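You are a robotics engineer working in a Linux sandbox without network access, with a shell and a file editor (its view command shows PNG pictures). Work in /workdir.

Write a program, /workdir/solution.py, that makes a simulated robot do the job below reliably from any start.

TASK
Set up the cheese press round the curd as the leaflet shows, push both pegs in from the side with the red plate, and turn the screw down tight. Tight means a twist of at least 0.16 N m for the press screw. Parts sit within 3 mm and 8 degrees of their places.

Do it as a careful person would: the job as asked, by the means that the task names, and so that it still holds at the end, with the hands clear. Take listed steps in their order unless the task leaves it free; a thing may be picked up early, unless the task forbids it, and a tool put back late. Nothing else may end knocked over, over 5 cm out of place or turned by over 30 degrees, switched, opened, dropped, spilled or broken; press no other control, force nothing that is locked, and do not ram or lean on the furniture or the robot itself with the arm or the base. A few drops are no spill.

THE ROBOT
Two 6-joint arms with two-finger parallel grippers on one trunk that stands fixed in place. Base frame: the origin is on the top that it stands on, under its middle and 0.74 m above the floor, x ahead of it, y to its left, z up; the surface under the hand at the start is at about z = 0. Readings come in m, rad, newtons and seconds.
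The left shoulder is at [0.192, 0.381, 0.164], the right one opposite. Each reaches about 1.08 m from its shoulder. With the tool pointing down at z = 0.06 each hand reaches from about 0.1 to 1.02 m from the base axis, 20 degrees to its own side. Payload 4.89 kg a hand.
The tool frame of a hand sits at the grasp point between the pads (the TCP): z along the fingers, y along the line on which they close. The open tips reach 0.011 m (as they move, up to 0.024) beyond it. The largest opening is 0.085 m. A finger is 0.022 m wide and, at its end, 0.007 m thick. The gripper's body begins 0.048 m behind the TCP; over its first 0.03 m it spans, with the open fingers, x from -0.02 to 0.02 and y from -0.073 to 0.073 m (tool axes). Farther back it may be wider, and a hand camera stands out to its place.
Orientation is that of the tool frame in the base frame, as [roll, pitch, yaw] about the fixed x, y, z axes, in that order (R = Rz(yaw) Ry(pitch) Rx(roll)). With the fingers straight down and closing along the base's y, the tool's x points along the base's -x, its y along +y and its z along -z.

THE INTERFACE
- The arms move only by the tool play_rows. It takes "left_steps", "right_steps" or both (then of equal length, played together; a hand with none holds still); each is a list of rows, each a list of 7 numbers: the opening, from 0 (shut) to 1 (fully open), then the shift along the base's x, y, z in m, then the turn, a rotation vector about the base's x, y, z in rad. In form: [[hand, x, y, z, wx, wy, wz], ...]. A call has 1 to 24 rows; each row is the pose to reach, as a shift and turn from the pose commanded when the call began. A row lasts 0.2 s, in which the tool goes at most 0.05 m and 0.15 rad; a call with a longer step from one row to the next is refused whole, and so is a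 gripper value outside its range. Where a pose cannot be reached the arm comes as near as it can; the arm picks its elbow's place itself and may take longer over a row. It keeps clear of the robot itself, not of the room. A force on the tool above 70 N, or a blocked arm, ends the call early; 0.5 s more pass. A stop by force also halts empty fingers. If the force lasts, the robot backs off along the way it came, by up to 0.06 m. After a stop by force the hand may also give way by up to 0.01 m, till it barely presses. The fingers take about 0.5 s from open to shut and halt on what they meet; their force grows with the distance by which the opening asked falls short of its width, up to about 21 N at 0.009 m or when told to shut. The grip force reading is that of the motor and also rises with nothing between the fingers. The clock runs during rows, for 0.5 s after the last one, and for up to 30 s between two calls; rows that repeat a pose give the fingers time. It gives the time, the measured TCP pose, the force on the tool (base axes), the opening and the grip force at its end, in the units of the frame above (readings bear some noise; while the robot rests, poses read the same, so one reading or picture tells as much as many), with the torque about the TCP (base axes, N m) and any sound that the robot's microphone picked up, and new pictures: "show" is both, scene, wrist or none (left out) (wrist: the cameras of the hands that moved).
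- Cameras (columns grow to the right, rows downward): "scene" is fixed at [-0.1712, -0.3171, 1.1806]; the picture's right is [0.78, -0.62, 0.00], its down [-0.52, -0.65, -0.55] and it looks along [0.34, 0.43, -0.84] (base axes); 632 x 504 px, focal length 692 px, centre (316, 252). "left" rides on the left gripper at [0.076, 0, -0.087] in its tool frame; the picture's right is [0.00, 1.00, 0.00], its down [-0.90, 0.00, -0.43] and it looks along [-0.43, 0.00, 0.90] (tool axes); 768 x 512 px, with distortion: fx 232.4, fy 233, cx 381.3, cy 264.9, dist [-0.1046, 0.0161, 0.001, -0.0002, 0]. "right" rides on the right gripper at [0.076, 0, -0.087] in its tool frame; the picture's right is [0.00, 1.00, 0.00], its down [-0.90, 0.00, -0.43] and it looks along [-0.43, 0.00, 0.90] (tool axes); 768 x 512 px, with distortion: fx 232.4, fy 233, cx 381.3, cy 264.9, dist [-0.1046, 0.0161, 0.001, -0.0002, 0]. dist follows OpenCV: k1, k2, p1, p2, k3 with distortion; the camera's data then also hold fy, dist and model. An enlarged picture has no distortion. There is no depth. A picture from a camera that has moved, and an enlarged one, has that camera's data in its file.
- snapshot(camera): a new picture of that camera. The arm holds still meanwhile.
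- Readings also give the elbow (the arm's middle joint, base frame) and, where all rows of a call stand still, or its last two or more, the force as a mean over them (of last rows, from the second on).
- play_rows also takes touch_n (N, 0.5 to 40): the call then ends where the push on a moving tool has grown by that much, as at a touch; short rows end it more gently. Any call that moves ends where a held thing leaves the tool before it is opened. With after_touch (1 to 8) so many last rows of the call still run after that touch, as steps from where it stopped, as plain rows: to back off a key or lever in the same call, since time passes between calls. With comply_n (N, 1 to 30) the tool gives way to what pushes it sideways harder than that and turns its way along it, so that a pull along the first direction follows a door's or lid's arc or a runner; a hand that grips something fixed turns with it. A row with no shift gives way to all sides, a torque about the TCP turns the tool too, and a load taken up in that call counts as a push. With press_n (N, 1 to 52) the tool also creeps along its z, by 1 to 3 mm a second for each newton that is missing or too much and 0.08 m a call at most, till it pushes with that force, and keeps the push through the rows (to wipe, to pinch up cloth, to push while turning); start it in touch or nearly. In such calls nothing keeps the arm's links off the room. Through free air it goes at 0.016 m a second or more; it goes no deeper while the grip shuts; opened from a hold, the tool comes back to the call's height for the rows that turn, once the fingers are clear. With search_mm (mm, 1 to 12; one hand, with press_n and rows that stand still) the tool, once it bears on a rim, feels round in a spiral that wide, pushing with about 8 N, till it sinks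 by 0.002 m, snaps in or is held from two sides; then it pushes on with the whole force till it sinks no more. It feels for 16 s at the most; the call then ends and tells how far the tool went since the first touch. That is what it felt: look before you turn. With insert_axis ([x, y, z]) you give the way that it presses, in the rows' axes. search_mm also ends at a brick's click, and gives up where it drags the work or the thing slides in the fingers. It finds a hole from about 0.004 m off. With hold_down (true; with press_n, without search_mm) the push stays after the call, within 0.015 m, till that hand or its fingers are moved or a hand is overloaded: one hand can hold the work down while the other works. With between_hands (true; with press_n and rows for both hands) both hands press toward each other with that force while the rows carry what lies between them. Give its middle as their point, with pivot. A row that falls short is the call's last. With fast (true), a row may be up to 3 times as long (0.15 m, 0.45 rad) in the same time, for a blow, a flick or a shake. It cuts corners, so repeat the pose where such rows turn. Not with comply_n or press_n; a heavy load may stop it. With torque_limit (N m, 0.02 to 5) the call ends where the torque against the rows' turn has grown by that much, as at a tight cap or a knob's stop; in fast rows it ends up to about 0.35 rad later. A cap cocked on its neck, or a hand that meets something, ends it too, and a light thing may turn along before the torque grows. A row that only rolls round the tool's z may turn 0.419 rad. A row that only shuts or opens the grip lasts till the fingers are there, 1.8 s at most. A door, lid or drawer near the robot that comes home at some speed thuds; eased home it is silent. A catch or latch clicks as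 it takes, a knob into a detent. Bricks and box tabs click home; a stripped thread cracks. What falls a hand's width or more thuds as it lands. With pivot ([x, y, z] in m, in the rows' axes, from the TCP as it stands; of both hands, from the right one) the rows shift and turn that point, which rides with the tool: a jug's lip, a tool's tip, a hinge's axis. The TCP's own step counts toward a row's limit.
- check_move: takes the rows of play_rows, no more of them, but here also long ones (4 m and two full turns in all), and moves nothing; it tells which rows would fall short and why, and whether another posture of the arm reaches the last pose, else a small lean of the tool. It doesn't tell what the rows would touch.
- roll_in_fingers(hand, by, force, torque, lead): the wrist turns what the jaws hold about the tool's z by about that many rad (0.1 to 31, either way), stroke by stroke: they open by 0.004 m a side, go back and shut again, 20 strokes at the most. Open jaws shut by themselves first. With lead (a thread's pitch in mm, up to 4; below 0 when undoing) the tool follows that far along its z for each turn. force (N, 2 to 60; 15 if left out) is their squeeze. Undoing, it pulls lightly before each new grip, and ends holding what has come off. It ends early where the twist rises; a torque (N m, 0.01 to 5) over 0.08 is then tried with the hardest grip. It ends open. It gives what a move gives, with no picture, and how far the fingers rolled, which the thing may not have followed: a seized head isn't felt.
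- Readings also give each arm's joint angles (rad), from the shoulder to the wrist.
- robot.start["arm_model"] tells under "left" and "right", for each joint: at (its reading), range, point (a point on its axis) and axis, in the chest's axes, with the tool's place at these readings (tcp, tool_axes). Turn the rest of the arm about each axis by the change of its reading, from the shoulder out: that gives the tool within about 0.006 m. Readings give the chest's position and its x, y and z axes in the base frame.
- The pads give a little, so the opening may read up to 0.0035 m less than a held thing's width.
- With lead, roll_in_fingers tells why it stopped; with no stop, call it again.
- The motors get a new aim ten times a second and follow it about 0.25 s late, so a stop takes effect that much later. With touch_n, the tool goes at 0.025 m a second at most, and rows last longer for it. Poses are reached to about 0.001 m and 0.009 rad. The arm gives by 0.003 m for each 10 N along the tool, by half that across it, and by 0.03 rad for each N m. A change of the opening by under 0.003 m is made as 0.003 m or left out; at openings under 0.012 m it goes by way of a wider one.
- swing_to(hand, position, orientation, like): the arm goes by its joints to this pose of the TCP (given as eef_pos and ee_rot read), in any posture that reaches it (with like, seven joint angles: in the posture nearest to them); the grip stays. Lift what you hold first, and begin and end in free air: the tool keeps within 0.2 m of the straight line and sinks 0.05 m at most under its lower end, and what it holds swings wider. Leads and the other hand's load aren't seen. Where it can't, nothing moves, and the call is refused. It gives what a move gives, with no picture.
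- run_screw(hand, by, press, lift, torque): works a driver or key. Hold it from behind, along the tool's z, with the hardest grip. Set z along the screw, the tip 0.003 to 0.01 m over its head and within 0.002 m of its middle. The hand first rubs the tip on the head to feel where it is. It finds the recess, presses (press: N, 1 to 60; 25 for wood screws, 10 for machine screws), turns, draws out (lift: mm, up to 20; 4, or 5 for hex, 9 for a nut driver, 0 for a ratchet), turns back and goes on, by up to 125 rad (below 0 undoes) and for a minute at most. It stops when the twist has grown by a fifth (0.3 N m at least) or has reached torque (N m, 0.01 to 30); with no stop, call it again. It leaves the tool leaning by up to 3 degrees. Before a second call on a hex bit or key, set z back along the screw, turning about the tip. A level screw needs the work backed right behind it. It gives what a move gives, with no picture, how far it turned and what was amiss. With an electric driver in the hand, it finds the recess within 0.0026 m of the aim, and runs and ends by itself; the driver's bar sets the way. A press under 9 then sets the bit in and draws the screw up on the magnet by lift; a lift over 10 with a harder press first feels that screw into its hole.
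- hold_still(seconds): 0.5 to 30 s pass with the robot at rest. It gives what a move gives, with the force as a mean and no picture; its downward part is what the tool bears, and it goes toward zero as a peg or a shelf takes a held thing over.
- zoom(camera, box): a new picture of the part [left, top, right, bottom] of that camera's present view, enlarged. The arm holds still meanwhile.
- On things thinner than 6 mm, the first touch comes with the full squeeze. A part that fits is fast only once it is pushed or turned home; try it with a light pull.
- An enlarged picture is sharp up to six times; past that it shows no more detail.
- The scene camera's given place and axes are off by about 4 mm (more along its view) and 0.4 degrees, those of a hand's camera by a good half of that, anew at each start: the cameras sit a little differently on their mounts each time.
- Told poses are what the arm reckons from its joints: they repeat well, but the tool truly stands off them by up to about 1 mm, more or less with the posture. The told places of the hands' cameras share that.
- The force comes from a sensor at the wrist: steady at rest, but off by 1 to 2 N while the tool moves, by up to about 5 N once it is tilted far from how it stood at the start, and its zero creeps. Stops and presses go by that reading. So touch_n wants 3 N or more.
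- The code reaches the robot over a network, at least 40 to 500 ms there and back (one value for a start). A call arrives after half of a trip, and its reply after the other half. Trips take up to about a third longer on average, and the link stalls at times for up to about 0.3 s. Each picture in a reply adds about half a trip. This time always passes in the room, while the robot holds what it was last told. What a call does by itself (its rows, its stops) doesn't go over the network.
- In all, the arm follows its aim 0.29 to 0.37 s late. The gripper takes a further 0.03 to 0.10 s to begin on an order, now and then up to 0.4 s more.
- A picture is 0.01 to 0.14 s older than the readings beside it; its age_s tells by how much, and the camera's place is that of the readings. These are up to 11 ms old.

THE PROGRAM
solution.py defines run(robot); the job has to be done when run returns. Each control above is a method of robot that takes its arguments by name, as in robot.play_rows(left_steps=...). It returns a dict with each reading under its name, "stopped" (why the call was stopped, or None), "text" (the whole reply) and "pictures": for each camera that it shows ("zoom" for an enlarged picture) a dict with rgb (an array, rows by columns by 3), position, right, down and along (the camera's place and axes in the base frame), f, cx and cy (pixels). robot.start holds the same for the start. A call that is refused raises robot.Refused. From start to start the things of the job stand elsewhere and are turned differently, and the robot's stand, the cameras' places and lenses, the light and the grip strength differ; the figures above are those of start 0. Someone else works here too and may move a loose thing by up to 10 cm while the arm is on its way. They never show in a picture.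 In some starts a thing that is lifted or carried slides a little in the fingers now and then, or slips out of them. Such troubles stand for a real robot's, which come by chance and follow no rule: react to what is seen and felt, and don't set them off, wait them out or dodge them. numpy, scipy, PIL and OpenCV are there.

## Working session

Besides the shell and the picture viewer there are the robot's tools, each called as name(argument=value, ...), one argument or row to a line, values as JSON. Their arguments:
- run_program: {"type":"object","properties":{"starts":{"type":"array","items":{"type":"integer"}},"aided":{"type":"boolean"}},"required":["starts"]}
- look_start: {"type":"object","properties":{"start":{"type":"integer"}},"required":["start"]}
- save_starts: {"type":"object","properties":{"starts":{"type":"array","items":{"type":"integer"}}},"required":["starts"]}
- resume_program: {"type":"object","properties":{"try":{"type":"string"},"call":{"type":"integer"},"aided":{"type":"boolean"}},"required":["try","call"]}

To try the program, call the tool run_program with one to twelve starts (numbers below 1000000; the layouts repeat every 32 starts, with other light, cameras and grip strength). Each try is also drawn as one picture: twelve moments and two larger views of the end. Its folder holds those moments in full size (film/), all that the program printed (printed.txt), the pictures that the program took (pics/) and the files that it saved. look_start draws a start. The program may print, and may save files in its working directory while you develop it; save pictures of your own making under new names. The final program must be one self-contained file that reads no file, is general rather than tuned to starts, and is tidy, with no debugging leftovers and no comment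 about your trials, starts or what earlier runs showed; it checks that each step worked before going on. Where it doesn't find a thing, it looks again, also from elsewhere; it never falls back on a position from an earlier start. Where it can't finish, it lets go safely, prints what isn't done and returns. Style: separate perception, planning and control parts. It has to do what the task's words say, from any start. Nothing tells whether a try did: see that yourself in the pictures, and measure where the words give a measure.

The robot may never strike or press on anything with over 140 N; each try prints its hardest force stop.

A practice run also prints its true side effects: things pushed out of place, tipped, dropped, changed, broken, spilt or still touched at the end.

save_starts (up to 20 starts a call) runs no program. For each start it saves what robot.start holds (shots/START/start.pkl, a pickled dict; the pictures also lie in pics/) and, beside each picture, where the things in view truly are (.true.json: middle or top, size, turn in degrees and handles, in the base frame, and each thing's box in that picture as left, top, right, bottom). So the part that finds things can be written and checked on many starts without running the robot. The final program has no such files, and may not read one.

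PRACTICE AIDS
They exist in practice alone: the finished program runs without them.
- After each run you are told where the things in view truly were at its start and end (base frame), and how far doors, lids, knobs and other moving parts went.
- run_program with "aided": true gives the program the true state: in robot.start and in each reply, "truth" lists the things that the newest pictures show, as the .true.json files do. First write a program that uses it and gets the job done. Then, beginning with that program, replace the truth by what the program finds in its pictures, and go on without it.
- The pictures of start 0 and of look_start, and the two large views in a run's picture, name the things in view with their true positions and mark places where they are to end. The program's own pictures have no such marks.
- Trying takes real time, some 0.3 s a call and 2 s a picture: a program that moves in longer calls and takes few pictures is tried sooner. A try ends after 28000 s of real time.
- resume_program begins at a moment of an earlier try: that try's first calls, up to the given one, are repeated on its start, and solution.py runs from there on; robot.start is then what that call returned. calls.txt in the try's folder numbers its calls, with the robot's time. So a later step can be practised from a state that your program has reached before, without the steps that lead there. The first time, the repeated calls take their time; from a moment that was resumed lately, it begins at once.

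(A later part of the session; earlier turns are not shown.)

```bash
cd /workdir && cat src/34_finder.py && cat src/40_scene.py
```

```text
# ======================================================================================
# Perception: finding things on the table
# ======================================================================================

Sighting = namedtuple("Sighting", "kind T score support", defaults=(0.0, 0.0))

# A sighting with a score over SURE needs no second thought; one under DOUBTFUL is not believed.
SURE, DOUBTFUL = 0.75, 0.5

# A fit that reaches so far into the table is wrong, however well its visible edges agree.
SUNK = 0.01


def silhouette(view, sighting, grow=2):
    """A mask of the pixels that a thing covers, grown a little."""
    mask = np.zeros(view.size[::-1], np.float32)
    for solid in BODIES[sighting.kind].solids:
        pixels = view.project(apply(sighting.T, solid.hull))
        pixels = np.round(pixels[pixels[:, 0] > -1e4]).astype(np.int32)
        if solid.colour and len(pixels):
            cv2.fillConvexPoly(mask, cv2.convexHull(pixels), 1)
    return cv2.dilate(mask, np.ones((2 * grow + 1, 2 * grow + 1)))


def unexplained(view, known):
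    """A mask of the pixels that show neither the robot nor a known thing in its own colours."""
    mask = view.unscreened.copy()
    for sighting in known:
        covered = silhouette(view, sighting) > 0
        colours = {solid.colour for solid in BODIES[sighting.kind].solids if solid.colour}
        mask[covered] *= 0 if "paper" in colours else 1 - np.max([likeness(view.tints[covered], c) for c in colours], 0)
    return mask


class Layers:
    """Level slices of the space over a part of the table, coloured as the unmasked parts of views show them."""

    def __init__(self, views, masks, low, high, cell=3 * MM):
        self.views, self.masks, self.low, self.cell = views, masks, np.asarray(low, float), cell
        self.shape = tuple(np.round((high - self.low) / cell).astype(int))
        self.forget()

    def forget(self):
        """Drops the coloured slices made so far, which take much memory."""
        self.pictures, self.sheets = {None: self.masks}, {}

    def summed(self, pictures, z):
        """One picture for each view, laid on the level z and added up."""
        cells = np.array([[0, self.cell, self.low[0]], [self.cell, 0, self.low[1]], [0, 0, z], [0, 0, 1]])
        return sum(cv2.warpPerspective(picture, view.lens @ inverse(view.pose)[:3] @ cells, self.shape[::-1],
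                                       flags=cv2.INTER_LINEAR | cv2.WARP_INVERSE_MAP)
                   for view, picture in zip(self.views, pictures))

    def sheet(self, colour, level):
        """For each cell of a level: the share of the views that show this colour there (None: their number)."""
        if colour not in self.pictures:
            self.pictures[colour] = [mask * likeness(view.tints, colour) for view, mask in zip(self.views, self.masks)]
        if (colour, level) not in self.sheets:
            total = self.summed(self.pictures[colour], level * self.cell)
            self.sheets[colour, level] = (total / (self.sheet(None, level) + 0.2) if colour else total).astype(np.float16)
        return self.sheets[colour, level]

    @cached_property
    def table(self):
        """A mask of the cells well within the table: the floor beyond its edges has the colour of the kit's wood."""
        bare = np.argwhere(ndimage.binary_opening(self.sheet("table", 0) > 0.5, np.ones((4, 4))))
        mask = np.zeros(self.shape, np.uint8)
        if len(bare):
            cv2.fillConvexPoly(mask, cv2.convexHull(bare[:, ::-1].astype(np.int32)), 1)
        return ndimage.binary_erosion(mask, iterations=round(0.015 / self.cell), border_value=1)

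    def match(self, template, cells, yaw):
        """How well a template fits with its middle over each of the cells."""
        points, colours, weights = template
        steps = np.round(apply(turn(Z, yaw), points) / self.cell).astype(int)
        score = np.zeros(len(cells[0]), np.float32)
        for (i, j, level), colour, weight in zip(steps, colours, weights):
            flat = (cells[0] + i) * self.shape[1] + cells[1] + j
            score += np.float32(weight) * self.sheet(colour, level).take(flat, mode="clip")
        return score


def template_of(kind, rest):
    """Points that should show the thing's colours (weights over 0) and points beside it that should not."""
    points, normals, colours = (a[skin_of(kind)[2].astype(bool)] for a in skin_of(kind))
    reach = np.clip(BODIES[kind].radius / 8, 6 * MM, 0.02)
    points, normals = apply(rest, points), normals @ rest[:3, :3].T
    inside, beside = points - MM * normals, points + reach * unit(normals * [1, 1, 0])
    clear = cKDTree(points[:, :2]).query(beside[:, :2])[0] > 0.7 * reach
    groups = [(inside, np.flatnonzero(normals[:, 2] > -0.45), 1.0), (beside, np.flatnonzero(clear), -0.7)]
    rng = np.random.default_rng(0)
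    groups = [(p, rng.permutation(chosen)[:60], weight) for p, chosen, weight in groups]
    return (np.vstack([p[chosen] for p, chosen, _ in groups]), np.concatenate([colours[chosen] for _, chosen, _ in groups]),
            np.concatenate([np.full(len(chosen), weight / max(len(chosen), 1)) for _, chosen, weight in groups]))


def candidates(layers, kind, rest, count):
    """Rough sightings: the poses of this way of resting that go best with the colours."""
    body, template = BODIES[kind], template_of(kind, rest)
    points, colours, weights = template
    k = np.argmin(np.hypot(points[:, 0], points[:, 1]) + (weights < 0) + (colours != Counter(colours).most_common(1)[0][0]))
    spread_by = int(np.hypot(*points[k, :2]) / layers.cell) + 1
    likely = ndimage.maximum_filter(layers.sheet(colours[k], round(points[k, 2] / layers.cell)) > 0.4, 2 * spread_by + 3)
    stride = max(1, int(body.radius / 0.06))
    cells = tuple(stride * c for c in np.nonzero((likely & layers.table)[::stride, ::stride]))
    if not len(cells[0]):
        return []
    upright = abs(rest[2, 2]) > 0.99
    span = 2 * np.pi / (FOLDS.get(kind, np.inf) if upright else 1)
    width = np.hypot(points[:, 0], points[:, 1]).max()
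    yaws = np.linspace(0, span, max(1, int(span * width / (2.2 * stride * layers.cell))), endpoint=False)
    scores = np.array([layers.match(template, cells, yaw) for yaw in yaws])
    places = np.column_stack(cells) * layers.cell + layers.low
    found = []
    while len(found) < count and scores.max() > 0.3:
        a, c = np.unravel_index(np.argmax(scores), scores.shape)
        found.append(Sighting(kind, shift(*places[c], 0) @ turn(Z, yaws[a]) @ rest, scores[a, c]))
        alike = np.abs(wrap(yaws - yaws[a])) < (4 if upright and kind != "rest" else 2.2)
        scores[np.ix_(alike, np.linalg.norm(places - places[c], axis=1) < 0.7 * width + 0.01)] = 0
    return found


def resting_guess(kind, T, spread=0.01, give=1.0):
    """A guess that a thing is about here and rests as it does now; `give` loosens its height and lean."""
    if not leans(kind, T):
        T = levelled(kind, T)
    if abs(lowest_point(kind, T)) < 3 * MM:
        T = shift(-lowest_point(kind, T) * Z) @ T
    body, axis = BODIES[kind], T[:3, 2]
    middle = apply(T, body.middle)
    if abs(axis[2]) > 0.9:
        spin = 1e-4 if kind not in FOLDS and kind != "screw" else 0.2
        lean = 1e-5 if kind == "base" else 0.004 * give
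        return Guess(body, T, [spread, spread, 0.7 * MM * give, lean, lean, spin], shift(*middle[:2], lowest_point(kind, T)))
    roll = 0.3 if kind == "screw" else 0.004 * give
    return Guess(body, T, [0.7 * MM * give, spread, spread, 0.2, 0.008 * give, roll], frame(middle, axis, Z))


def nearest_views(views, kind, T, scenery, count=5):
    """The views that show a thing best."""
    points = apply(T, skin_of(kind)[0][::len(skin_of(kind)[0]) // 12])

    def merit(view):
        pixels = view.project(points)
        shown = view.shows(pixels, 5) & (np.linalg.norm(points - view.eye, axis=1) < 0.8)
        shown[shown] = view.unscreened[tuple(pixels[shown].astype(int).T[::-1])] > 0
        shown[shown] = ~hidden(points[shown], view.eye, scenery)
        return shown.mean() ** 2 * view.lens[0, 0] / np.linalg.norm(view.eye - points.mean(0)) * (shown.mean() > 0.3)

    merits = np.array([merit(view) for view in views])
    return [views[i] for i in np.argsort(-merits)[:count] if merits[i] > 0]


def judge(kind, guess, views, scenery, spans):
    """Fits a guess to the views; the score tells how well the thing's edges and colours then agree."""
    if views:
        fit_edges([guess], views, scenery, spans)
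    if not views or lowest_point(kind, guess.T) < -SUNK:
        return Sighting(kind, guess.T)
    return Sighting(kind, guess.T, guess.support * colour_match(kind, guess.T, views, scenery) ** 0.5, guess.support)


def settle(kind, T, views, scenery, spread=0.01, give=1.0):
    """Fits a resting thing to the views, from a pose that is off by about `spread`."""
    spans = (7 * MM, 3 * MM, 1.5 * MM) if spread > 5 * MM else (2 * spread + MM, 2 * MM, MM)
    return judge(kind, resting_guess(kind, T, spread, give), views, scenery, spans)


def best_of(sightings):
    return max(sightings, key=lambda sighting: sighting.score)


def unless_bettered(sighting, others, margin=0.02):
    """A sighting, or the best of the others if that is clearly better."""
    return best_of([sighting] + [other for other in others if other.score > sighting.score + margin])


def track(kind, T, views, scenery, spread, give=1.0):
    """Fits a resting thing that most likely is still where it was."""
    stayed = judge(kind, resting_guess(kind, T, spread, give), views, scenery, (1.5 * MM, MM))
    return unless_bettered(stayed, [settle(kind, T, views, scenery, spread, give)])


def fit_held(kind, poses, tool, gap, views, scenery):
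    """Fits a held part from the poses it has had, first that in which it was taken; it may have slid or swung since."""
    pads = tool @ shift(0, 0, 0.01)
    doubt = np.array([2 * MM, 0.5 * MM, MM, 0.008, 0.04, 0.02])
    squeeze = tool @ np.diag([1, max((gap + PAD_GIVE) / CURD_WIDTH, 0.8) if kind == "curd" else 1, 1, 1]) @ inverse(tool)

    def fit(start, loose=1.0, spans=(4 * MM, 2 * MM, MM)):
        sighting = judge(kind, Guess(BODIES[kind], squeeze @ start, loose * doubt, pads), views, scenery, spans)
        P = inverse(squeeze) @ sighting.T
        return sighting._replace(T=frame(P[:3, 3], P[:3, 2], P[:3, 0]))

    def merit(sighting):
        """A screw that has swung by a turn or two of its thread looks much the same, so that takes clear evidence."""
        return sighting.score - 15 * min(distance(sighting.T, poses[0]), 6 * MM) * (kind == "screw")

    found = [fit(T) for T in poses]
    if kind == "screw":
        found += [fit(T @ tipped(degrees, Z), spans=spans) for T in poses for degrees in (0, 15, 30, 45)
                  for spans in ((1.5 * MM, MM), (3 * MM, 1.5 * MM, MM))]
    best = max(found, key=merit)
    if best.score < SURE:
        slides = [shift(MM * np.array(v)) for v in ((0, 0, 0), (0, 0, 6), (0, 0, 13), (7, 0, 0), (-7, 0, 0))]
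        swings = [turn(Y, angle) for angle in (0.07, -0.07, 0.16, -0.16, 0.3, -0.3)]
        others = [best_of(fit(pads @ slip @ inverse(pads) @ T, 3.0, (7 * MM, 3 * MM)) for slip in slides + swings) for T in poses]
        best = unless_bettered(best, [fit(other.T) for other in others], 0.05)
    return best


def polish(sighting, views, scenery):
    """The best fit among a sighting and the poses that look much like it, propped-up ones included."""
    kind, best = sighting.kind, sighting
    views = nearest_views(views, kind, sighting.T, scenery)
    turns = {"post": (90, 45, 135) if sighting.T[2, 2] > 0.9 else (90,), "screw": (20, 40)}.get(kind, ())
    for degrees in turns:
        T = sighting.T @ tipped(degrees, Z)
        best = best_of([best, settle(kind, T, views, scenery)])
    propped = settle(kind, best.T, views, scenery, give=12)
    if propped.score > best.score + 0.06 and lowest_point(kind, propped.T) > -3 * MM:
        best = propped
    return best


def red_plate_seen(T, views, scenery):
    """In how many views the base's red plate shows where this pose has it; a part of it counts in proportion."""
    plate = apply(T, list(itertools.product(np.linspace(-0.035, 0.035, 8), [-0.0686], [0.011, 0.018, 0.025])))
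    red = 0.0
    for view in views:
        pixels = view.project(plate)
        shown = view.shows(pixels) & (unit(plate - view.eye) @ T[:3, 1] > 0.1)
        shown[shown] = ~hidden(plate[shown], view.eye, scenery + view.screens)
        columns, rows = np.round(pixels[shown]).astype(int).T
        red += likeness(view.tints[rows, columns], "red").sum() / len(plate)
    return red


def overlap(a, b):
    """How much two sighted things would stand in each other, from 0 to 1."""
    def share(p, q):
        points = apply(inverse(q.T) @ p.T, skin_of(p.kind)[0] - MM * skin_of(p.kind)[1])
        return np.mean(BODIES[q.kind].depth(points, MM) < 0)

    return max(share(a, b), share(b, a))


def find_things(views, wanted, known, low, high, least, propped=None):
    """Looks for things of the wanted kinds within a rectangle: flat on the table, or else in poses that `propped` accepts."""
    missing, found, fitted = Counter(wanted), [], []
    layers = Layers(views, [unexplained(view, known) for view in views], low, high)
    scenery = [(BODIES[sighting.kind], sighting.T) for sighting in known]
    for kind, count in missing.items():
        rough = [sighting for rest in (perches_of(kind) if propped else rests_of(kind))
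                 for sighting in candidates(layers, kind, rest, count + 1)]
        rough = (s for s in sorted(rough, key=lambda s: -s.score) if not any(overlap(s, other) > 0.3 for other in known))
        for _, T, *_ in itertools.islice(rough, 16):
            fitted.append(settle(kind, T, nearest_views(views, kind, T, scenery, 4), scenery, give=30 if propped else 1))
        layers.forget()
    for sighting in sorted(fitted, key=lambda sighting: -sighting.score):
        if missing[sighting.kind] and sighting.score > least - 0.2 and all(overlap(sighting, o) < 0.1 for o in known + found):
            sighting = polish(sighting, views, scenery + [(BODIES[other.kind], other.T) for other in found])
            if sighting.score > least and (not propped or propped(sighting)):
                found.append(sighting)
                missing[sighting.kind] -= 1
    return found


def map_table(views, known, low, high, cell):
    """Where the table ends on the left, and over each cell the height of whatever unknown thing stands there."""
    masks = [view.unscreened * np.maximum(likeness(view.tints, "table"),
                                          1 - np.max([silhouette(view, sighting, 3) for sighting in known], 0)) for view in views]
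    layers = Layers(views, masks, low, high, cell)
    seen, bare = layers.sheet(None, 0) > 0.9, layers.sheet("table", 0) > 0.5
    edge = np.flatnonzero(bare.sum(0) > 0.3 * seen.sum(0) + 10).max()
    heights = np.zeros(layers.shape)
    for level in range(1, int(0.28 / cell)):
< truncated lines 278-335 >
...ef scenery(self, ignore=()):
        return [(thing.body, thing.T) for thing in self.known(ignore)]

    def of_kind(self, *kinds):
        return [thing for thing in self.parts + self.bystanders if thing.kind in kinds]

    def missing(self):
        return [part for part in self.parts if part.T is None and not part.held]

    def loose(self):
        return [part for part in self.parts[1:] if part.T is not None and not part.fitted]

    def fitted(self, kind, side=0):
        return next((part for part in self.parts if part.fitted and part.kind == kind and part.side == side), None)

    def press(self):
        return [self.base] + [part for part in self.parts if part.fitted]

    def move_press(self, T):
        """Puts the base at a new pose, together with all that sits on it."""
        change = T @ inverse(self.base.T)
        for part in self.press():
            part.T = change @ part.T

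    def distance_to_room(self, points):
        """How far points are from the walls, the curtain at the table's right end, and the door and its handle at its left."""
        x, y, z = points.T
        along, behind, _ = apply(inverse(shift(self.left_edge * Y) @ self.DOOR), points).T
        right = y - self.left_edge + self.LENGTH
        curtain, door = beyond(x + 0.08, right - 0.17), beyond(-along - 0.025, -behind - 0.01)
        return np.min([self.WALL - x, right, curtain, door, beyond(0.03 - along, -behind - 0.075, z - 0.3)], 0)

    def distance(self, points, within, ignore=()):
        """How far points are from all things and from the room; a lower bound beyond `within`."""
        flat = points.reshape(-1, 3)
        within = np.broadcast_to(within, points.shape[:-1]).ravel()
        free = self.distance_to_room(flat)
        low = np.flatnonzero(flat[:, 2] < 0.29 + within)
        if self.clutter is not None:
            cells = (flat[low] - self.LOW) / self.CELL
            free[low] = np.minimum(free[low], ndimage.map_coordinates(self.clutter, cells.T, order=1, mode="nearest") + self.trim)
        for thing in self.known(ignore):
            offset = flat[low] - thing.middle
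            near = low[np.einsum("ij,ij->i", offset, offset) < (thing.body.radius + within[low]) ** 2]
            if len(near):
                free[near] = np.minimum(free[near], thing.body.depth(apply(inverse(thing.T), flat[near]), within[near]))
        return free.reshape(points.shape[:-1])

    # ---- finding things anew

    def bears(self, sighting):
        """Whether a thing so seen would be within the room and lie on the table or against something."""
        points = apply(sighting.T, skin_of(sighting.kind)[0])
        flat = points[:, 2].min() < 5 * MM and not leans(sighting.kind, sighting.T)
        return self.distance_to_room(points).min() > -0.015 and (flat or self.distance(points, 0.02).min() < 8 * MM)

    def lowered(self, kind, T):
        """The pose at which a thing, lowered from some way over the pose T, meets the table or another thing."""
        heights = np.arange(0.09, -0.06, -2 * MM)
        points = apply(T, skin_of(kind)[0][::3]) + heights[:, None, None] * Z
        blocked = np.minimum(self.distance(points, 2 * MM), points[..., 2]).min(1) < -MM
        return shift(heights[max(np.argmax(np.append(blocked, True)) - 1, 0)] * Z) @ T

    def find_at(self, thing, poses, views):
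        """Looks for a missing thing at and about some poses, where its colours may not set it off from its neighbours."""
        kind, scenery = thing.kind, self.scenery()
        near = nearest_views(views, kind, poses[0], scenery, 4)
        if len(near) > 1:
            sightings = [settle(kind, T, near, scenery, give=30) for T in poses]
            best = best_of([Sighting(kind, None)] + [s for s in sightings if s.score > DOUBTFUL and self.bears(s)
                                                     and all(overlap(s, other) < 0.1 for other in self.known())])
            thing.T = best.T

    def find(self, things, views, least, low=LOW, high=HIGH, propped=None):
        """Looks in the views for those of the things whose whereabouts are unknown."""
        things = [thing for thing in things if thing.T is None and not thing.held]
        kinds = [thing.kind for thing in things]
        for sighting in find_things(views, kinds, self.known(), low[:2], high[:2], least, propped) if things else ():
            next(thing for thing in things if thing.kind == sighting.kind and thing.T is None).T = sighting.T

    def take_stock(self, views):
        """Finds all things in views of the whole table: first the plainest, which serve to align the cameras."""
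        for thing in self.known():
            thing.T = None
        self.find(self.of_kind("base", "hoop", "dish", "drainer", "holder", "saucer"), views, 0.58)
        landmarks = {thing: resting_guess(thing.kind, thing.T) for thing in self.known()}
        if len(landmarks) > 2:
            fit_edges(list(landmarks.values()), views, (), (5 * MM, 2.5 * MM, 1.5 * MM), list({view.camera for view in views}))
        for thing, guess in landmarks.items():
            thing.T = guess.T
        self.find(self.of_kind("leaflet", "beam", "base"), views, 0.55)
        for least in (0.65, 0.52):
            self.find(self.parts + self.bystanders, views, least)
        self.map_rest(views)

    def face_base(self, views):
        """Turns the base's pose so that the red plate is on its -y side; tells whether the views leave no doubt of that."""
        poses = [self.base.T, self.base.T @ turn(Z, np.pi)]
        red = [red_plate_seen(T, views, self.scenery([self.base])) for T in poses]
        self.base.T = poses[int(np.argmax(red))]
        return max(red) > 0.6 + 4 * min(red)

    def map_rest(self, views):
        """Maps the table's left edge and all that is not among the known things."""
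        self.left_edge, heights = map_table(views, self.known(), self.LOW[:2], self.HIGH[:2], self.CELL)
        self.set_clutter(heights, self.known())

    def footprint(self, thing):
        """A mask of the table's cells that a thing covers."""
        covered = np.zeros(np.round((self.HIGH - self.LOW)[:2] / self.CELL).astype(int), np.uint8)
        cells = np.round((apply(thing.T, skin_of(thing.kind)[0]) - self.LOW) / self.CELL).astype(np.int32)
        return cv2.fillConvexPoly(covered, cv2.convexHull(cells[:, [1, 0]].copy()), 1) > 0

    def set_clutter(self, heights, explained):
        """Takes heights over the table's cells as obstacles, except at the things that explain them."""
        covered = np.any([heights < 0] + [self.footprint(thing) for thing in explained], 0)
        self.heights = np.where(ndimage.binary_dilation(covered, iterations=3), 0, heights)
        levels = np.arange(0, self.HIGH[2], self.CELL, np.float32)
        squared = np.ones((*heights.shape, len(levels)), np.float32)
        for z in levels[levels < self.heights.max()]:
            beside = (ndimage.distance_transform_edt(self.heights <= z) * self.CELL).astype(np.float32)
            np.minimum(squared, beside[..., None] ** 2 + np.maximum(levels - z, 0) ** 2, out=squared)
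        self.clutter = np.sqrt(squared) - self.CELL / 2

    # ---- keeping known things up to date

    def refit(self, thing, views, spread=0.01, give=1.0, load=(), least=DOUBTFUL):
        """Fits a thing from its last pose, keeps the result if it is believable, and gives its score."""
        give *= 6 if leans(thing.kind, thing.T) and not thing.fitted else 1
        scenery = self.scenery([thing]) + list(load)

        def tried(poses):
            return [settle(thing.kind, T, views, scenery, spread, give) for T in poses]

        sighting = track(thing.kind, thing.T, views, scenery, spread, give)
        if thing.kind in ("peg", "screw") and thing.fitted:
            sighting = unless_bettered(sighting, tried(thing.T @ shift(k * 0.005 * Z) for k in range(-5, 5) if k))
        if thing.kind == "screw":
            sighting = unless_bettered(sighting, tried(sighting.T @ tipped(degrees, Z) for degrees in (15, 30, 45)))
        score = max(sighting.score, sighting.support - 0.3)
        if score > least:
            if thing is self.base:
                self.move_press(sighting.T)
            thing.T = sighting.T
        return score

    def relocate(self, thing, views):
        """Looks for a loose thing at and near its last pose; tells whether it was found."""
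        scenery, middle = self.scenery([thing]), thing.middle[:2]
        best = best_of([polish(settle(thing.kind, thing.T, views, scenery), views, scenery)]
                       + find_things(views, [thing.kind], self.known([thing]), middle - 0.25, middle + 0.25, DOUBTFUL))
        if best.score > DOUBTFUL:
            thing.T = best.T
        return best.score > DOUBTFUL

    def press_stands(self, views, load=()):
        """Whether the views plainly show the press at its last pose: by its beam if that is on, or else by its base."""
        beam = self.fitted("beam")
        return (beam is not None and self.refit(beam, views, 0.0015, 0.5, load, SURE) > SURE
                or self.refit(self.base, views, 0.003, load=load, least=0.85) > 0.85)

    def relocate_press(self, views, load=()):
        """Looks for the base, with all that sits on it, at and near its last pose; tells whether it was found."""
        last, others = self.base.T, self.known(self.press())
        riders = [(part.body, inverse(last) @ part.T) for part in self.press()[1:]]
        layers = Layers(views, [unexplained(view, others) for view in views], last[:2, 3] - 0.3, last[:2, 3] + 0.3)

        def fit(T, *spreads):
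            for spread in spreads:
                scenery = self.scenery(self.press()) + list(load) + [(body, T @ rider) for body, rider in riders]
                sighting = track("base", T, views, scenery, spread)
                T = sighting.T
            return sighting

        starts = [T if T[:3, 0] @ last[:3, 0] > 0 else T @ turn(Z, np.pi)
                  for _, T, *_ in candidates(layers, "base", rests_of("base")[0], 4)]
        best = unless_bettered(fit(last, 0.003), [fit(T, 0.01, 0.003) for T in [last] + starts])
        if best.score > DOUBTFUL:
            self.move_press(best.T)
        return best.score > DOUBTFUL

    def calibrate(self, camera, carrier, views):
        """Fits a camera's mount to views of the base and of the open pads; tells whether the result is sound."""
        before = camera.correction
        base = resting_guess("base", self.base.T)
        pads = Guess(OPEN_PADS, np.eye(4), [0.4 * MM, 0.1 * MM, 0.5 * MM, 0.002, 0.002, 0.002], np.eye(4), carrier)
        fit_edges([base, pads], views, self.scenery([self.base]), (6 * MM, 3 * MM, 1.5 * MM, MM, 0.6 * MM), [camera])
        if base.support < SURE:
            camera.correction = before
            return False
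        self.move_press(base.T)
        camera.calibrated = True
        return True

    def showing(self, thing, views, low, high):
        """The views that show a thing best, if there are several and it lies within a region."""
        near = nearest_views(views, thing.kind, thing.T, self.scenery([thing]), 4)
        return near if len(near) > 1 and np.all((thing.middle > low) & (thing.middle < high)) else []

    def colour_seen(self, thing, views):
        return colour_match(thing.kind, thing.T, views, self.scenery([thing]))

    def check_seated(self, part, views):
        """Books a fitted part as loose if it is plainly seen off its place.

        The drainer may ride on the ring in the dish; it shows little of its colour there, and is told by its edges alone."""
        scenery = self.scenery([part])
        if part.kind == "drainer":
            starts = [part.T] + [shift(apply(turn(Z, k * np.pi / 3), [0.008, 0, 2 * MM])) @ part.T for k in range(6)]
            best = max((settle("drainer", T, views, scenery, 0.004, 5) for T in starts), key=lambda sighting: sighting.support)
            plain = best.support > max(0.72, settle("drainer", part.T, views, scenery, 0.5 * MM, 0.5).support + 0.1)
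        else:
            best = track(part.kind, part.T, views, scenery, 0.006, 3)
            plain = best.score > 0.65
        if plain and np.linalg.norm((apply(best.T, part.body.middle) - part.middle) * [1, 1, 0.4]) > 2 * MM:
            part.T, part.fitted = best.T, False

    def holds_curd(self, thing):
        """Whether a thing is the drainer with the curd in it, which hides too much of it for its colour to tell."""
        curd, = self.of_kind("curd")
        return thing.kind == "drainer" and curd.T is not None and np.linalg.norm(curd.middle - thing.middle) < 0.025

    def review_press(self, views, low, high):
        """Follows the base if it has moved, and books those of its parts that have left their places as loose or missing."""
        near = self.showing(self.base, views, low, high)
        if near and not self.press_stands(near):
            self.relocate_press(views)
        top = self.press()[-1]
        exposed = self.of_kind("drainer", "curd") if top.kind == "curd" else [top]
        for part in self.press()[:0:-1]:
            near, scenery = self.showing(part, views, low, high), self.scenery([part])
            if not near or part.kind in ("drainer", "curd", "follower") and part not in exposed + self.press()[-1:]:
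                continue
            if part.kind in ("beam", "peg", "screw"):
                self.refit(part, near, 0.002, 3 if part.kind == "screw" else 0.5)
            elif part in exposed:
                self.check_seated(part, near)
            if self.colour_seen(part, near) < 0.25 and track(part.kind, part.T, near, scenery, MM).support < 0.45:
                part.T, part.fitted = None, False
        top.fitted = all(part.fitted for part in exposed)

    def review(self, views, low=LOW, high=HIGH):
        """Brings up to date what fresh views show of a region: things may have been moved, knocked or dropped."""
        self.review_press([view for view in views if view.camera.calibrated] or views, low, high)
        doubted = {}
        for thing in self.known(self.press()):
            near = self.showing(thing, views, low, high)
            if near and not self.holds_curd(thing) and self.refit(thing, near) < 0.6:
                doubted[thing] = thing.T if self.colour_seen(thing, near) > 0.5 else None
                thing.T = None
        for least, propped in ((0.65, None), (0.6, self.bears), (0.52, None)):
            self.find(self.missing() + [thing for thing in doubted if thing in self.bystanders], views, least, low, high, propped)
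        for thing, T in doubted.items():
            if thing.T is None and T is not None and all(overlap(Sighting(thing.kind, T), o) < 0.1 for o in self.known()):
                thing.T = T
        if self.heights is not None:
            mapped = [thing for thing in self.known() if np.mean(self.heights[self.footprint(thing)] > 0) > 0.5]
            self.set_clutter(self.heights, mapped)
```

```bash
cd /workdir && cat src/24_parts.py && cat dev/replay.py && sed -n 1,200p dev/spy.py
```

```text
# ======================================================================================
# The kit: each part's shape in millimetres, with z up as it stands in the finished press
# ======================================================================================


def profile(colour, *vertices, **options):
    return Lathe([tuple(MM * v for v in vertex) for vertex in vertices], colour, **options)


def plank(half_x, half_y, low, high, colour="wood", x=0.0, y=0.0, radius=0.0, bevel=None, place=None):
    return Block(MM * np.array([x - half_x, y - half_y, low]), MM * np.array([x + half_x, y + half_y, high]),
                 colour, MM * radius, bevel and tuple(MM * v for v in bevel), place)


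def tipped(degrees, axis=X):
    return turn(axis, np.radians(degrees))


BASE_TOP, POST_SPAN = 0.036, 0.088
POST_FOOT, POST_SHOULDER, POST_HOLE = 0.024, 0.143, 0.171
BEAM_SIDE, PEG_SHAFT, PEG_LENGTH = 0.018, 0.0452, 0.0612
SCREW_KNOB, SCREW_PITCH = 0.08, 1.75 * MM
CURD_WIDTH = 0.056

# The drainer's floor mirrors the lamps, so it is given no colour.
BODIES = {
    "base": Body([plank(118, 68, 0, 36, radius=3), plank(40, 0.4, 6, 30, "red", y=-68),
                  profile("wood", (52, 36), (56.8, 36), (56, 40.8), (53.4, 40.8), (52, 38))],
                 [plank(9, 10.1, 11, 36, x=x) for x in (-88, 88)]),
    "dish": Body([profile("steel", (0, 0), (50, 0), (58, 24), (55.8, 24), (48.6, 3.8), (42, 3.8), (41.2, 7.9),
                          (39.8, 7.9), (38.8, 3.8), (0, 3.8))]),
    "drainer": Body([profile("blue", (34.1, 0), (38, 0), (38, 18), (35.3, 18), (34.1, 16), (34.1, 5)),
                     profile(None, (0, 0), (36, 0), (36, 5), (0, 5))]),
    "curd": Body([profile("cream", (0, 0), (28, 0, 3.9), (28, 36, 3.9), (0, 36))]),
    "hoop": Body([profile("white", (29.8, 0), (33.4, 0), (33.4, 51.8, 0.8), (29.8, 51.8))]),
    "follower": Body([profile("blue", (0, 0), (29.4, 0), (29.4, 10), (11, 10), (11, 30.5), (9.6, 33), (0, 33))]),
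    "block": Body([profile("brown", (0, 11.7), (11.5, 11.7), (12, 0), (20, 0), (19.7, 24, 2.5), (0, 24)),
                   profile("brass", (0, 24), (11, 24), (11, 25.6), (0, 25.6))]),
    "post": Body([plank(14, 15, 24, 143, radius=2), plank(8.7, 9.8, 0, 24), plank(9, 10, 143, 191, bevel=(1.9, 2.4))],
                 [profile(None, (0, -10), (4.1, -10), (4.1, 10), (0, 10), place=shift(POST_HOLE * Z) @ tipped(90))]),
    "beam": Body([plank(112, 18, 0, 23.5, radius=2),
                  profile("brass", (6.4, 23.5), (14, 23.5), (14, 28.2), (7.8, 28.2), (6.4, 26.2))],
                 [plank(9.3, 10.3, 0, 23.5, x=x) for x in (-88, 88)]
                 + [profile(None, (0, -1), (6.3, -1), (6.3, 30), (0, 30))]),
    "peg": Body([profile("red", (0, 0), (2.35, 0), (3.82, 4.5), (3.82, 45.2), (7.82, 45.2), (7.82, 58.4, 1), (6.6, 61.2),
                         (0, 61.2))], spacing=1.5 * MM),
    "screw": Body([profile("steel", (0, 0), (4.85, 0), (4.85, 2.4), (5.6, 3.3), (5.6, 60.5), (0, 60.5), roughness=1.8),
                   profile("black", (0, 60.5), (9.7, 60.5), (9.7, 68.5), (20, 71.9), (0, 71.9)),
                   Star(25.55 * MM, 71.9 * MM, 88.1 * MM, 4 * MM, 6, 2.15 * MM, "black")], spacing=2 * MM),
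    "leaflet": Body([plank(210, 152, -1, 0, "paper", y=152, place=shift(-0.0965 * Y) @ tipped(60.6)),
                     plank(210, 73, 0, 80, None, y=23), plank(210, 42, 80, 160, None, y=38),
                     plank(210, 12, 160, 230, None, y=47)], spacing=10 * MM),
    "holder": Body([plank(88, 32, 0, 34, "brown", radius=2)], spacing=5 * MM),
    "rest": Body([plank(34, 30, 0, 5, "brown"), plank(34, 14, 5, 14, "brown", y=10)]),
    "saucer": Body([profile("green", (0, 0), (44, 0), (45.5, 8), (0, 8))]),
}

KIT = ("base", "dish", "drainer", "curd", "hoop", "follower", "block", "post", "post", "beam", "peg", "peg", "screw")
BYSTANDERS = ("leaflet", "leaflet", "holder", "rest", "saucer")

# How many equal turns about z leave a thing the same; the others are round.
FOLDS = {"base": 1, "post": 2, "beam": 2, "leaflet": 1, "holder": 2, "rest": 1}
REVERSIBLE = ("curd", "hoop")

# The ways in which a thing can rest besides upright.
TOPPLED = {"curd": [tipped(90)], "hoop": [tipped(90)], "block": [tipped(90), tipped(180)],
           "follower": [tipped(132), tipped(180)], "post": [tipped(90), tipped(90, Y)], "beam": [tipped(90)],
           "peg": [tipped(83.7), tipped(180)], "screw": [tipped(75.3), tipped(180)]}


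@lru_cache(None)
def skin_of(kind):
    """Points on a thing's outside, with their normals and colours."""
    body = BODIES[kind]
    return body.skin(np.clip(body.radius / 14, 2 * MM, 20 * MM))


def lowest_point(kind, T):
    body = BODIES[kind]
    ridges = body.ridges
    return (apply(T, ridges.point)[:, 2] - ridges.radius).min()


def set_down(kind, R, floor=0.0):
    """The pose of a thing so turned, with its middle over the origin and its lowest point on a floor."""
    T = R @ shift(-BODIES[kind].middle)
    return shift((floor - lowest_point(kind, T)) * Z) @ T


@lru_cache(None)
def rests_of(kind):
    """The poses in which a thing rests on the bare table."""
    return [set_down(kind, R) for R in [np.eye(4)] + TOPPLED.get(kind, [])]


@lru_cache(None)
def perches_of(kind):
    """Poses, roughly, in which a thing that has fallen may lie on other things or lean against them."""
    if kind not in KIT[1:]:
        return []
    turns = [np.eye(4)] + TOPPLED.get(kind, [])
    slopes = [tipped(slope, Y if kind == "beam" else X) @ R for slope in (-50, -32, -15, 15, 32, 50) for R in turns[:3]]
    return ([set_down(kind, R, floor) for floor in (0.018, 0.038, 0.06, 0.085) for R in turns]
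            + [set_down(kind, R, floor) for floor in (0.0, 0.036) for R in slopes])


def levelled(kind, T):
    """The pose nearest to T, about the same middle, in which a thing would rest on a level surface."""
    up = T[2, :3]
    if kind in FOLDS:
        ups = np.vstack([np.eye(3), -np.eye(3)])
    else:
        heights = {sign * rest[2, 2] for rest in rests_of(kind) for sign in ((1, -1) if kind in REVERSIBLE else (1,))}
        ups = np.array([np.append(np.sqrt(1 - min(z * z, 1)) * unit(up[:2] + 1e-9), z) for z in heights])
    return T @ turn_about(BODIES[kind].middle, swing(ups[np.argmax(ups @ up)], up))


def leans(kind, T):
    """Whether a thing stands otherwise than it would on a level surface."""
    return not close_to(T, levelled(kind, T), np.inf, 0.05)


def symmetries(kind):
    """The turns that leave a thing the same."""
    count = FOLDS.get(kind, 24)
    turns = [turn(Z, 2 * np.pi * k / count) for k in range(count)]
    if kind in REVERSIBLE:
        turns += [T @ turn_about(BODIES[kind].middle, np.pi * X) for T in turns]
    return np.array(turns)


def corners_of(body, T):
    return apply(T, list(itertools.product(*zip(body.low, body.high))))
# load a spied run: R=Run('024_start7'); R.at(n) -> (rig, view) for the look made at call n
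exec(open('/workdir/dev/offline.py').read())
import glob, json
class Run:
    def __init__(self,name):
        self.dir='/workdir/runs/'+name; self.looks=[]
        with open(self.dir+'/looks.pkl','rb') as f:
            while True:
                try: self.looks.append(pickle.load(f))
                except EOFError: break
        pics=sorted(glob.glob(self.dir+'/pics/*_zoom.png'),key=lambda p:int(os.path.basename(p).split('_')[0]))[2*(int(name[:3])<29):]
        for l,p in zip(self.looks,pics): l['pic']=p
        self.by={l['n']:l for l in self.looks}
        s=int(name.split('start')[1].split('_')[0]); self.rig=Rig(FakeRobot(s if s<20 else 0)); self.cks=sorted(glob.glob(self.dir+'/ck*.pkl'))
    def restore(self,ck):
        rig=self.rig; S=rig.scene; things=S.parts+S.bystanders; S.left_edge=ck['edge']; rig.state.update(ck['state'])
        for t,v in zip(things,ck['things']): t.T,t.held,t.fitted,t.side=v
        for a,c in zip(rig.arms,ck['arms']):
            a.camera.correction=c['corr']; a.camera.calibrated=c.get('cal',True); a.aim=c['aim']; a.opening=c['opening']; a.camera.samples=[np.tile(c['table'],(5,1))]
            a.load=c['load'] and Load(things[c['load'][0]],c['load'][1])
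        if ck.get('heights') is not None: S.set_clutter(ck["heights"], [])
        return rig
    def ck(self,n): return self.restore(pickle.load(open(f'{self.dir}/ck{n:04d}.pkl','rb')))
    def view(self,n):
        l=self.by[n]; self.restore(l); self.arm=arm=next(a for a in self.rig.arms if a.name==l['arm']); K=l['lens']
        self.truth=l['truth']
        v=arm.view(dict(rgb=cv2.imread(l['pic'])[...,::-1],f=K[0,0],cx=K[0,2]+0.5,cy=K[1,2]+0.5)); v.tints; return v
    def views(self,*ns): return [self.view(n) for n in ns]
    def between(self,a,b): return [n for n in self.by if a<=n<=b]
    def err(self,kind,T):
        c=[np.array(t['centre'])-apply(T,BODIES[kind].middle) for t in self.truth if ALL.get(t['name'])==kind]
        return np.round(-min(c,key=np.linalg.norm)*1000,1) if c else None
mm=lambda v: np.round(np.asarray(v)*1000,1)
# ---- development logging (never part of the final program)
import pickle, sys, time, traceback
exec(open('/workdir/dev/devkit.py').read())
SPY = dict(n=0, truth=[], rig=None, looks=[], quiet=0)
RESUME = globals().get('RESUME')
def log(*a, **k):
    rig = SPY['rig']
    with open('log.txt', 'a') as f: print(f"[{SPY['n']} {rig.state['clock'] if rig else 0:.0f}s c{time.process_time():.0f}]", *a, file=f, **k)
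class Counted:
    def __init__(self, robot): self.__dict__.update(robot=robot, Refused=robot.Refused, start=robot.start)
    def __getattr__(self, name):
        f = getattr(self.robot, name)
        def g(**kw):
            SPY['n'] += 1; r = f(**kw)
            if r.get('truth'): SPY['truth'] = r['truth']
            if r.get('stopped') and 'as much as' not in r['stopped']: log('  STOP', name, r['stopped'][:150])
            if name == 'play_rows' and 'short' in r['text']: log('  TEXT', r['text'][max(r['text'].index('short') - 30, 0):][:130].replace('\n', ' '))
            for k in r:
                if 'sound' in k or 'heard' in k: log('  SOUND', r[k])
            return r
        return g
def snap(rig):
    S = rig.scene; things = S.parts + S.bystanders
    return dict(state={k: v for k, v in rig.state.items() if k not in ('pictures', 'truth')}, edge=S.left_edge,
                things=[(t.T, t.held, t.fitted, t.side) for t in things],
                arms=[dict(cal=a.camera.calibrated, corr=a.camera.correction, aim=a.aim, opening=a.opening, table=np.median(np.vstack(a.camera.samples), 0),
                           load=a.load and (things.index(a.load.thing), a.load.T)) for a in rig.arms])
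def restore(rig, ck):
    S = rig.scene; things = S.parts + S.bystanders; S.left_edge = ck['edge']
    for t, v in zip(things, ck['things']): t.T, t.held, t.fitted, t.side = v
    for a, c in zip(rig.arms, ck['arms']):
        a.camera.correction = c['corr']; a.camera.calibrated = c.get('cal', True); a.aim = c['aim']; a.opening = c['opening']; a.camera.samples = [np.tile(c['table'], (50000, 1))]
        a.load = c['load'] and Load(things[c['load'][0]], c['load'][1])
    if ck.get('heights') is not None: S.set_clutter(ck["heights"], [])
def err(kind, T):
    c = [np.array(t['centre']) - apply(T, BODIES[kind].middle) for t in SPY['truth'] if ALL.get(t['name']) == kind]
    return 'e' + str(np.round(-min(c, key=np.linalg.norm) * 1000, 1)) if c else ''
def hook(owner, name, before=None, after=None):
    f = owner[name] if isinstance(owner, dict) else getattr(owner, name)
    def g(*a, **k):
        x = before(*a, **k) if before else None
        r = f(*a, **k)
        if after: after(r, x, *a, **k)
        return r
    owner.__setitem__(name, g) if isinstance(owner, dict) else setattr(owner, name, g)
G = globals(); mm = lambda v: np.round(np.asarray(v) * 1000, 1)
def _look(v, x, arm, *a, **k):
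    if a and a[0] is not None and not SPY['quiet'] and v.shows(v.project(a[0])).mean() < 0.95: log(f'    look covers {v.shows(v.project(a[0])).mean():.2f} f{v.lens[0,0]:.0f}')
    SPY['looks'].append(dict(n=SPY['n'], arm=arm.name, lens=v.lens, truth=SPY['truth'], **snap(arm.rig)))
    with open('looks.pkl', 'ab') as f: pickle.dump(SPY['looks'][-1], f)
hook(Arm, 'look', after=_look)
def _refit(r, T0, S, t, views, *a, **k):
    if not SPY['quiet'] or r < 0.7: log(f'    refit {t.kind} {r:.2f} v{len(views)} d{mm(t.middle - apply(T0, t.body.middle))} r{mm(np.linalg.norm(rotvec_between(T0, t.T))):.0f}', err(t.kind, t.T))
hook(Scene, 'refit', lambda S, t, *a, **k: t.T, _refit)
def _held(r, x, kind, T, tool, *a):
    T = T[0]; m = BODIES[kind].middle; log(f'    held {kind} {r.score:.2f} d{mm((apply(r.T, m) - apply(T, m)) @ tool[:3, :3])} r{np.round(rotvec_between(T, r.T) @ tool[:3, :3] * 1000)}', err(kind, r.T))
hook(G, 'fit_held', after=_held)
def _found(r, x, *a, **k):
    if r or not SPY['quiet']: log('    found', *[f'{s.kind} {s.score:.2f} {np.round(apply(s.T, BODIES[s.kind].middle)[:2], 2)}' for s in r], sep=' | ')
hook(G, 'find_things', after=_found)
def quiet(d): SPY['quiet'] += d
for name in ('explore', 'look_again'): hook(G, name, lambda *a: quiet(1), lambda *a: quiet(-1))
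for name in ('look_again', 'search_table', 'set_aside', 'push_home', 'tighten'):
    hook(G, name, lambda *a, name=name: log('--', name, np.round(a[1], 3) if name == 'look_again' else ''))
for name in ('relocate', 'relocate_press'): hook(Scene, name, after=lambda r, x, *a, name=name, **k: log('   ', name, r))
hook(Scene, 'calibrate', after=lambda r, x, S, cam, name, views: log('  calibrate', name, r, len(views), mm(cam.correction[:3, 3]), mm(rotvec_between(np.eye(4), cam.correction))))
hook(G, 'red_plate_seen', after=lambda r, x, *a: log(f'  red {r:.2f}'))
hook(G, 'plan_step', after=lambda P, x, rig, kind, failed: log('==', kind, P and f'{P.thing.kind} {P.arm.name} cost {P.cost:.2f} g{P.grasp.cost:.2f} w{P.grasp.width*1000:.0f}/{P.grasp.gap*1000:.0f} tilt {np.degrees(np.arccos(-P.tool[2,2].clip(-1,1))):.0f} side {P.place.side} at {np.round(P.thing.middle,3)} park {P.parking[0]:.1f}'))
def _go(r, x, arm, T, *a, **k):
    if 'touch_n' in k and (r or k['touch_n'] < 10): log(f"    go touch {k['touch_n']} -> {r} off{mm(arm.tool[:3, 3] - T[:3, 3])} F{arm.reading('force')} gap {arm.gap*1000:.1f}")
hook(Arm, 'go', after=_go)
hook(Arm, 'grip', after=lambda r, x, arm, o: o in (0, CURD_GAP) and log(f"    grip gap {arm.gap*1000:.1f} f{arm.reading('grasp_force')}"))
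hook(Arm, 'play', after=lambda r, x, arm, poses, **k: (r == 'fell short' and log('  SHORT', mm(arm.tool[:3, 3] - poses[-1][:3, 3]), np.round(arm.joints, 2)),
     SPY.get('wind') and (r or abs(arm.reading('moment')[2]) > 0.07) and log(f"    wind q{arm.joints[5]:.2f} m{arm.reading('moment')[2]:.2f} gap {arm.gap*1000:.1f}")))
hook(G, 'wind', lambda *a: SPY.update(wind=1), lambda *a: SPY.update(wind=0))
hook(G, 'push_in', after=lambda r, x, arm, place, *a: log('  pushed', arm.load.thing.kind, mm(misfit(arm.load.thing.kind, arm.tool @ arm.load.T, place))))
def _seat(S, part): return [mm(misfit(part.kind, part.T, p)) for p in open_places(S, part.kind)]
hook(G, 'seat', _seat, lambda r, x, S, part: min(abs(m[0]) + m[1] for m in x) < 30 and log('  seat', part.kind, r, min(x, key=lambda m: m[1])))
hook(G, 'check_peg', after=lambda r, x, arm, peg: log('  peg gap', mm(peg_gap(arm.rig.scene, peg))))
hook(G, 'check_screw', after=lambda r, x, arm, s: log('  screw gap', mm(screw_gap(arm.rig.scene)), err('screw', s.T)))
hook(Job, 'note', lambda job, t: (SPY.update(quiet=0), log('TROUBLE', t), 'worked out' in str(t) and log(traceback.format_exc())))
def _ck(job):
    if job.explored and not any(a.load for a in job.rig.arms):
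        pickle.dump(dict(snap(job.rig), heights=job.scene.heights, doubtful=job.doubtful, tight=job.tight), open(f"ck{SPY['n']:04d}.pkl", 'wb'))
hook(Job, 'recover', _ck)
_run, _explore, _Job = run, explore, Job
def run(robot):
    r = Counted(robot)
    if RESUME:
        ck = pickle.load(open(f'/workdir/runs/{RESUME[0]}/ck{RESUME[1]:04d}.pkl', 'rb')); SPY['n'] = RESUME[1]
        r.start = {**ck['state'], **robot.start, 'pictures': pickle.load(open('/workdir/shots/0/start.pkl', 'rb'))['pictures']}
    def job_of(rig):
        SPY['rig'] = rig; job = _Job(rig)
        if RESUME: restore(rig, ck); job.doubtful, job.tight, job.explored = ck['doubtful'], ck['tight'], True
        return job
    G['Job'] = job_of
    _run(r); log('END')
def _centred(r, x, arm):
    log('  centred', mm(x), '->', mm(((arm.tool @ arm.load.T)[:3, 3] - arm.rig.scene.base.T[:3, 3])[:2]))
hook(G, 'centre_mould', lambda arm: ((arm.tool @ arm.load.T)[:3, 3] - arm.rig.scene.base.T[:3, 3])[:2], _centred)
```

```bash
cd /workdir && cat src/55_places.py && ls runs/058_start14/pics | sed -n '1,5p;200,215p' && ls runs/058_start14/pics | wc -l
```

```text
# ======================================================================================
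# Planning: where the parts belong
# ======================================================================================

Place = namedtuple("Place", "T way entry side")
Place.__doc__ = "A part's goal pose, and the way it moves into it and from how far; `side` is None for a spot on the table."

Fit = namedtuple("Fit", "entry play inside slack across pushes")
Fit.__doc__ = """How a part goes in, in millimetres: its travel, the room for opening the fingers, how far short of home it is
well inside its seat, and how far short and to the side it may seem to sit in the end; then the pushes to try, in newtons."""

FITS = {"dish": Fit(10, 3.7, 2, 2, 1.6, (4,)), "drainer": Fit(10, 1.7, 2, 2, 2.5, (4, 7)),
        "curd": Fit(18, 4, 3, 3, 1.6, ()), "hoop": Fit(41, 4, 9.5, 2, 2.5, (4, 7)),
        "follower": Fit(21, 4, 10.5, 2.5, 2.5, (4,)), "block": Fit(17, 4, 6.5, 2.5, 2.5, (4, 7)),
        "post": Fit(29, 8, 14.4, 2, 3.5, (4, 9, 16)), "beam": Fit(53, 6, 25, 2, 3.5, (4, 8, 14)),
        "peg": Fit(42, 4, 22, 22, 3.5, (5,)), "screw": Fit(50, 4, 24, 24, 4, (4, 8))}

# For each part on the press's axis: the part that centres it, and its height over that part in millimetres.
STACK = {"dish": ("base", 36), "drainer": ("dish", 3.8), "curd": ("drainer", 5), "hoop": ("drainer", 5),
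         "follower": ("hoop", 36), "block": ("follower", 21.3), "screw": ("beam", -16.3)}

# So much of a part's play is used to bring it nearer to the base's axis, lest small offsets add up in the stack.
INWARD = 0.5 * MM


def supports_of(scene, kind, side):
    """The parts besides the base that settle where a part has to go."""
    if kind == "peg":
        return [scene.fitted("post", side), scene.fitted("beam")]
    return [] if kind in ("dish", "post", "beam") else [scene.fitted(STACK[kind][0])]


def place_of(scene, kind, side=0):
    """Where a part belongs in the press as it stands."""
    base, supports, way = scene.base.T, supports_of(scene, kind, side), -Z
    if kind == "post":
        T = base @ shift(side * POST_SPAN, 0, BASE_TOP - POST_FOOT)
    elif kind == "beam":
        T = base @ shift((BASE_TOP - POST_FOOT + POST_SHOULDER) * Z)
    elif kind == "peg":
        post, beam = supports
        hole, way = apply(post.T, POST_HOLE * Z), unit(beam.T[:3, 1] * [1, 1, 0])
        to_beam_side = (apply(beam.T, [side * POST_SPAN, -BEAM_SIDE, 0]) - hole) @ way
        T = frame(hole + (to_beam_side + PEG_SHAFT) * way, -way, base[:3, 0])
    else:
        centre = apply(supports[0].T if supports else base, STACK[kind][1] * MM * Z)
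        inward = (base[:3, 3] - centre) * [1, 1, 0] * (kind != "screw")
        T = frame(centre + inward * min(0.5, INWARD / (np.linalg.norm(inward) + 1e-9)), Z, base[:3, 0])
    return Place(T, way, FITS[kind].entry * MM, side)


def turned_like(place, kind, T):
    """A place in which the part is turned as much like the pose T as its symmetry allows."""
    P = max(place.T @ symmetries(kind), key=lambda P: np.sum(P[:3, :3] * T[:3, :3]))
    return place._replace(T=P if kind in FOLDS else frame(P[:3, 3], P[:3, 2], T[:3, 0]))


def open_places(scene, kind):
    return [place_of(scene, kind, side) for side in ((-1, 1) if KIT.count(kind) > 1 else (0,)) if not scene.fitted(kind, side)]


def next_kind(scene):
    """The kind of part that the leaflet calls for next, or None once all are in."""
    return next((kind for kind in KIT[1:] if not all(part.fitted for part in scene.of_kind(kind))), None)


def misfit(kind, T, place):
    """How a part at the pose T stands off a place: short of home along the way in, across that way, and in angle."""
    middle = BODIES[kind].middle
    offset = apply(place.T, middle) - apply(T, middle)
    short = offset @ place.way
    axes = (2, 0) if kind in FOLDS else (2,)
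    angle = max(angle_between(T[:3, a] * (np.sign(T[:3, a] @ place.T[:3, a]) if a == 0 or kind in REVERSIBLE else 1),
                              place.T[:3, a]) for a in axes)
    return short, np.linalg.norm(offset - short * place.way), angle


def seat(scene, part):
    """Books a part as fitted if it sits in one of its open places; tells whether it does."""
    kind = part.kind
    for place in open_places(scene, kind):
        short, across, angle = misfit(kind, part.T, place)
        if (-(0.014 if kind == "screw" else 6 * MM) < short < (FITS[kind].slack + 0.5) * MM
                and across < FITS[kind].across * MM and angle < np.radians(6)):
            if kind not in ("peg", "screw"):
                aside = (part.middle - apply(place.T, part.body.middle)) * [1, 1, 0]
                part.T = shift(aside * (kind in STACK)) @ place.T
            part.fitted, part.side = True, place.side
            return True
    return False


def landings(scene, kind, place):
    """Poses in which a part may come to rest when it slips out over its place: more or less in, askew, or toppled."""
    middle, lean = apply(place.T, BODIES[kind].middle), 0.012 / BODIES[kind].radius
    sides = [apply(turn(Z, k * np.pi / 3), X) for k in range(6)]
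    askew = [shift(far * side) @ turn_about(middle, tilt * np.cross(side, Z)) @ place.T
             for side, far, tilt in itertools.product(sides, (0.006, 0.014), (-lean, 0, lean))]
    toppled = [shift(*(middle + aside)[:2], middle[2] - 0.02) @ turn(Z, yaw) @ rest
               for rest in (rests_of(kind)[1:] if kind in STACK else ())
               for aside in [0 * X] + [0.02 * side for side in sides]
               for yaw in np.arange(6 if abs(rest[2, 2]) < 0.99 else 1) * 1.1]
    part_way = [shift(-back * place.way) @ place.T for back in np.arange(0, place.entry, 0.008)]
    return part_way if kind == "peg" else part_way + [scene.lowered(kind, T) for T in askew + toppled]


def table_poses(kind):
    """The poses in which a part may be let go on the table; from a tilted one, follower and beam sink upright."""
    rests = rests_of(kind)
    if kind in ("follower", "beam"):
        return [rests[0], set_down(kind, tipped(42)), rests[1]]
    return rests[1:2] if kind in ("peg", "screw") else rests


def table_places(scene, thing, near):
    """Places on the bare table where a thing could be set down, the roomiest and nearest first."""
    spots = np.array(list(itertools.product(np.arange(0.1, 0.52, 0.02), np.arange(-0.5, scene.left_edge - 0.08, 0.02), [0.01])))
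    room = np.min([scene.distance(spots, 0.25, [thing])] + [capsule.depth(spots) - 0.03 for capsule in scene.stand], 0)
    merit = np.minimum(room, thing.body.radius + 0.06) - 0.1 * np.linalg.norm(spots - near * [1, 1, 0], axis=1)
    merit -= np.maximum(0.29 - np.min([np.linalg.norm((spots - base)[:, :2], axis=1) for base in scene.bases], 0), 0)
    for _ in range(6):
        spot = spots[np.argmax(merit)]
        merit[np.linalg.norm(spots - spot, axis=1) < 0.09] = -1
        for rest in table_poses(thing.kind):
            for yaw in np.arange(1 if abs(rest[2, 2]) > 0.99 and thing.kind not in FOLDS else 8) * 3 * np.pi / 4:
                T = shift(*spot[:2], 0) @ turn(Z, yaw) @ rest
                if scene.distance(apply(T, skin_of(thing.kind)[0][::5]), 0.03, [thing]).min() > 0.015:
                    yield Place(T, -Z, 0.008, None)
000_left.json
000_left.png
000_right.json
000_right.png
000_scene.json
189_zoom.png
190_zoom.json
190_zoom.png
191_zoom.json
191_zoom.png
198_zoom.json
198_zoom.png
201_zoom.json
201_zoom.png
203_zoom.json
203_zoom.png
204_zoom.json
204_zoom.png
211_zoom.json
211_zoom.png
213_zoom.json
810
```

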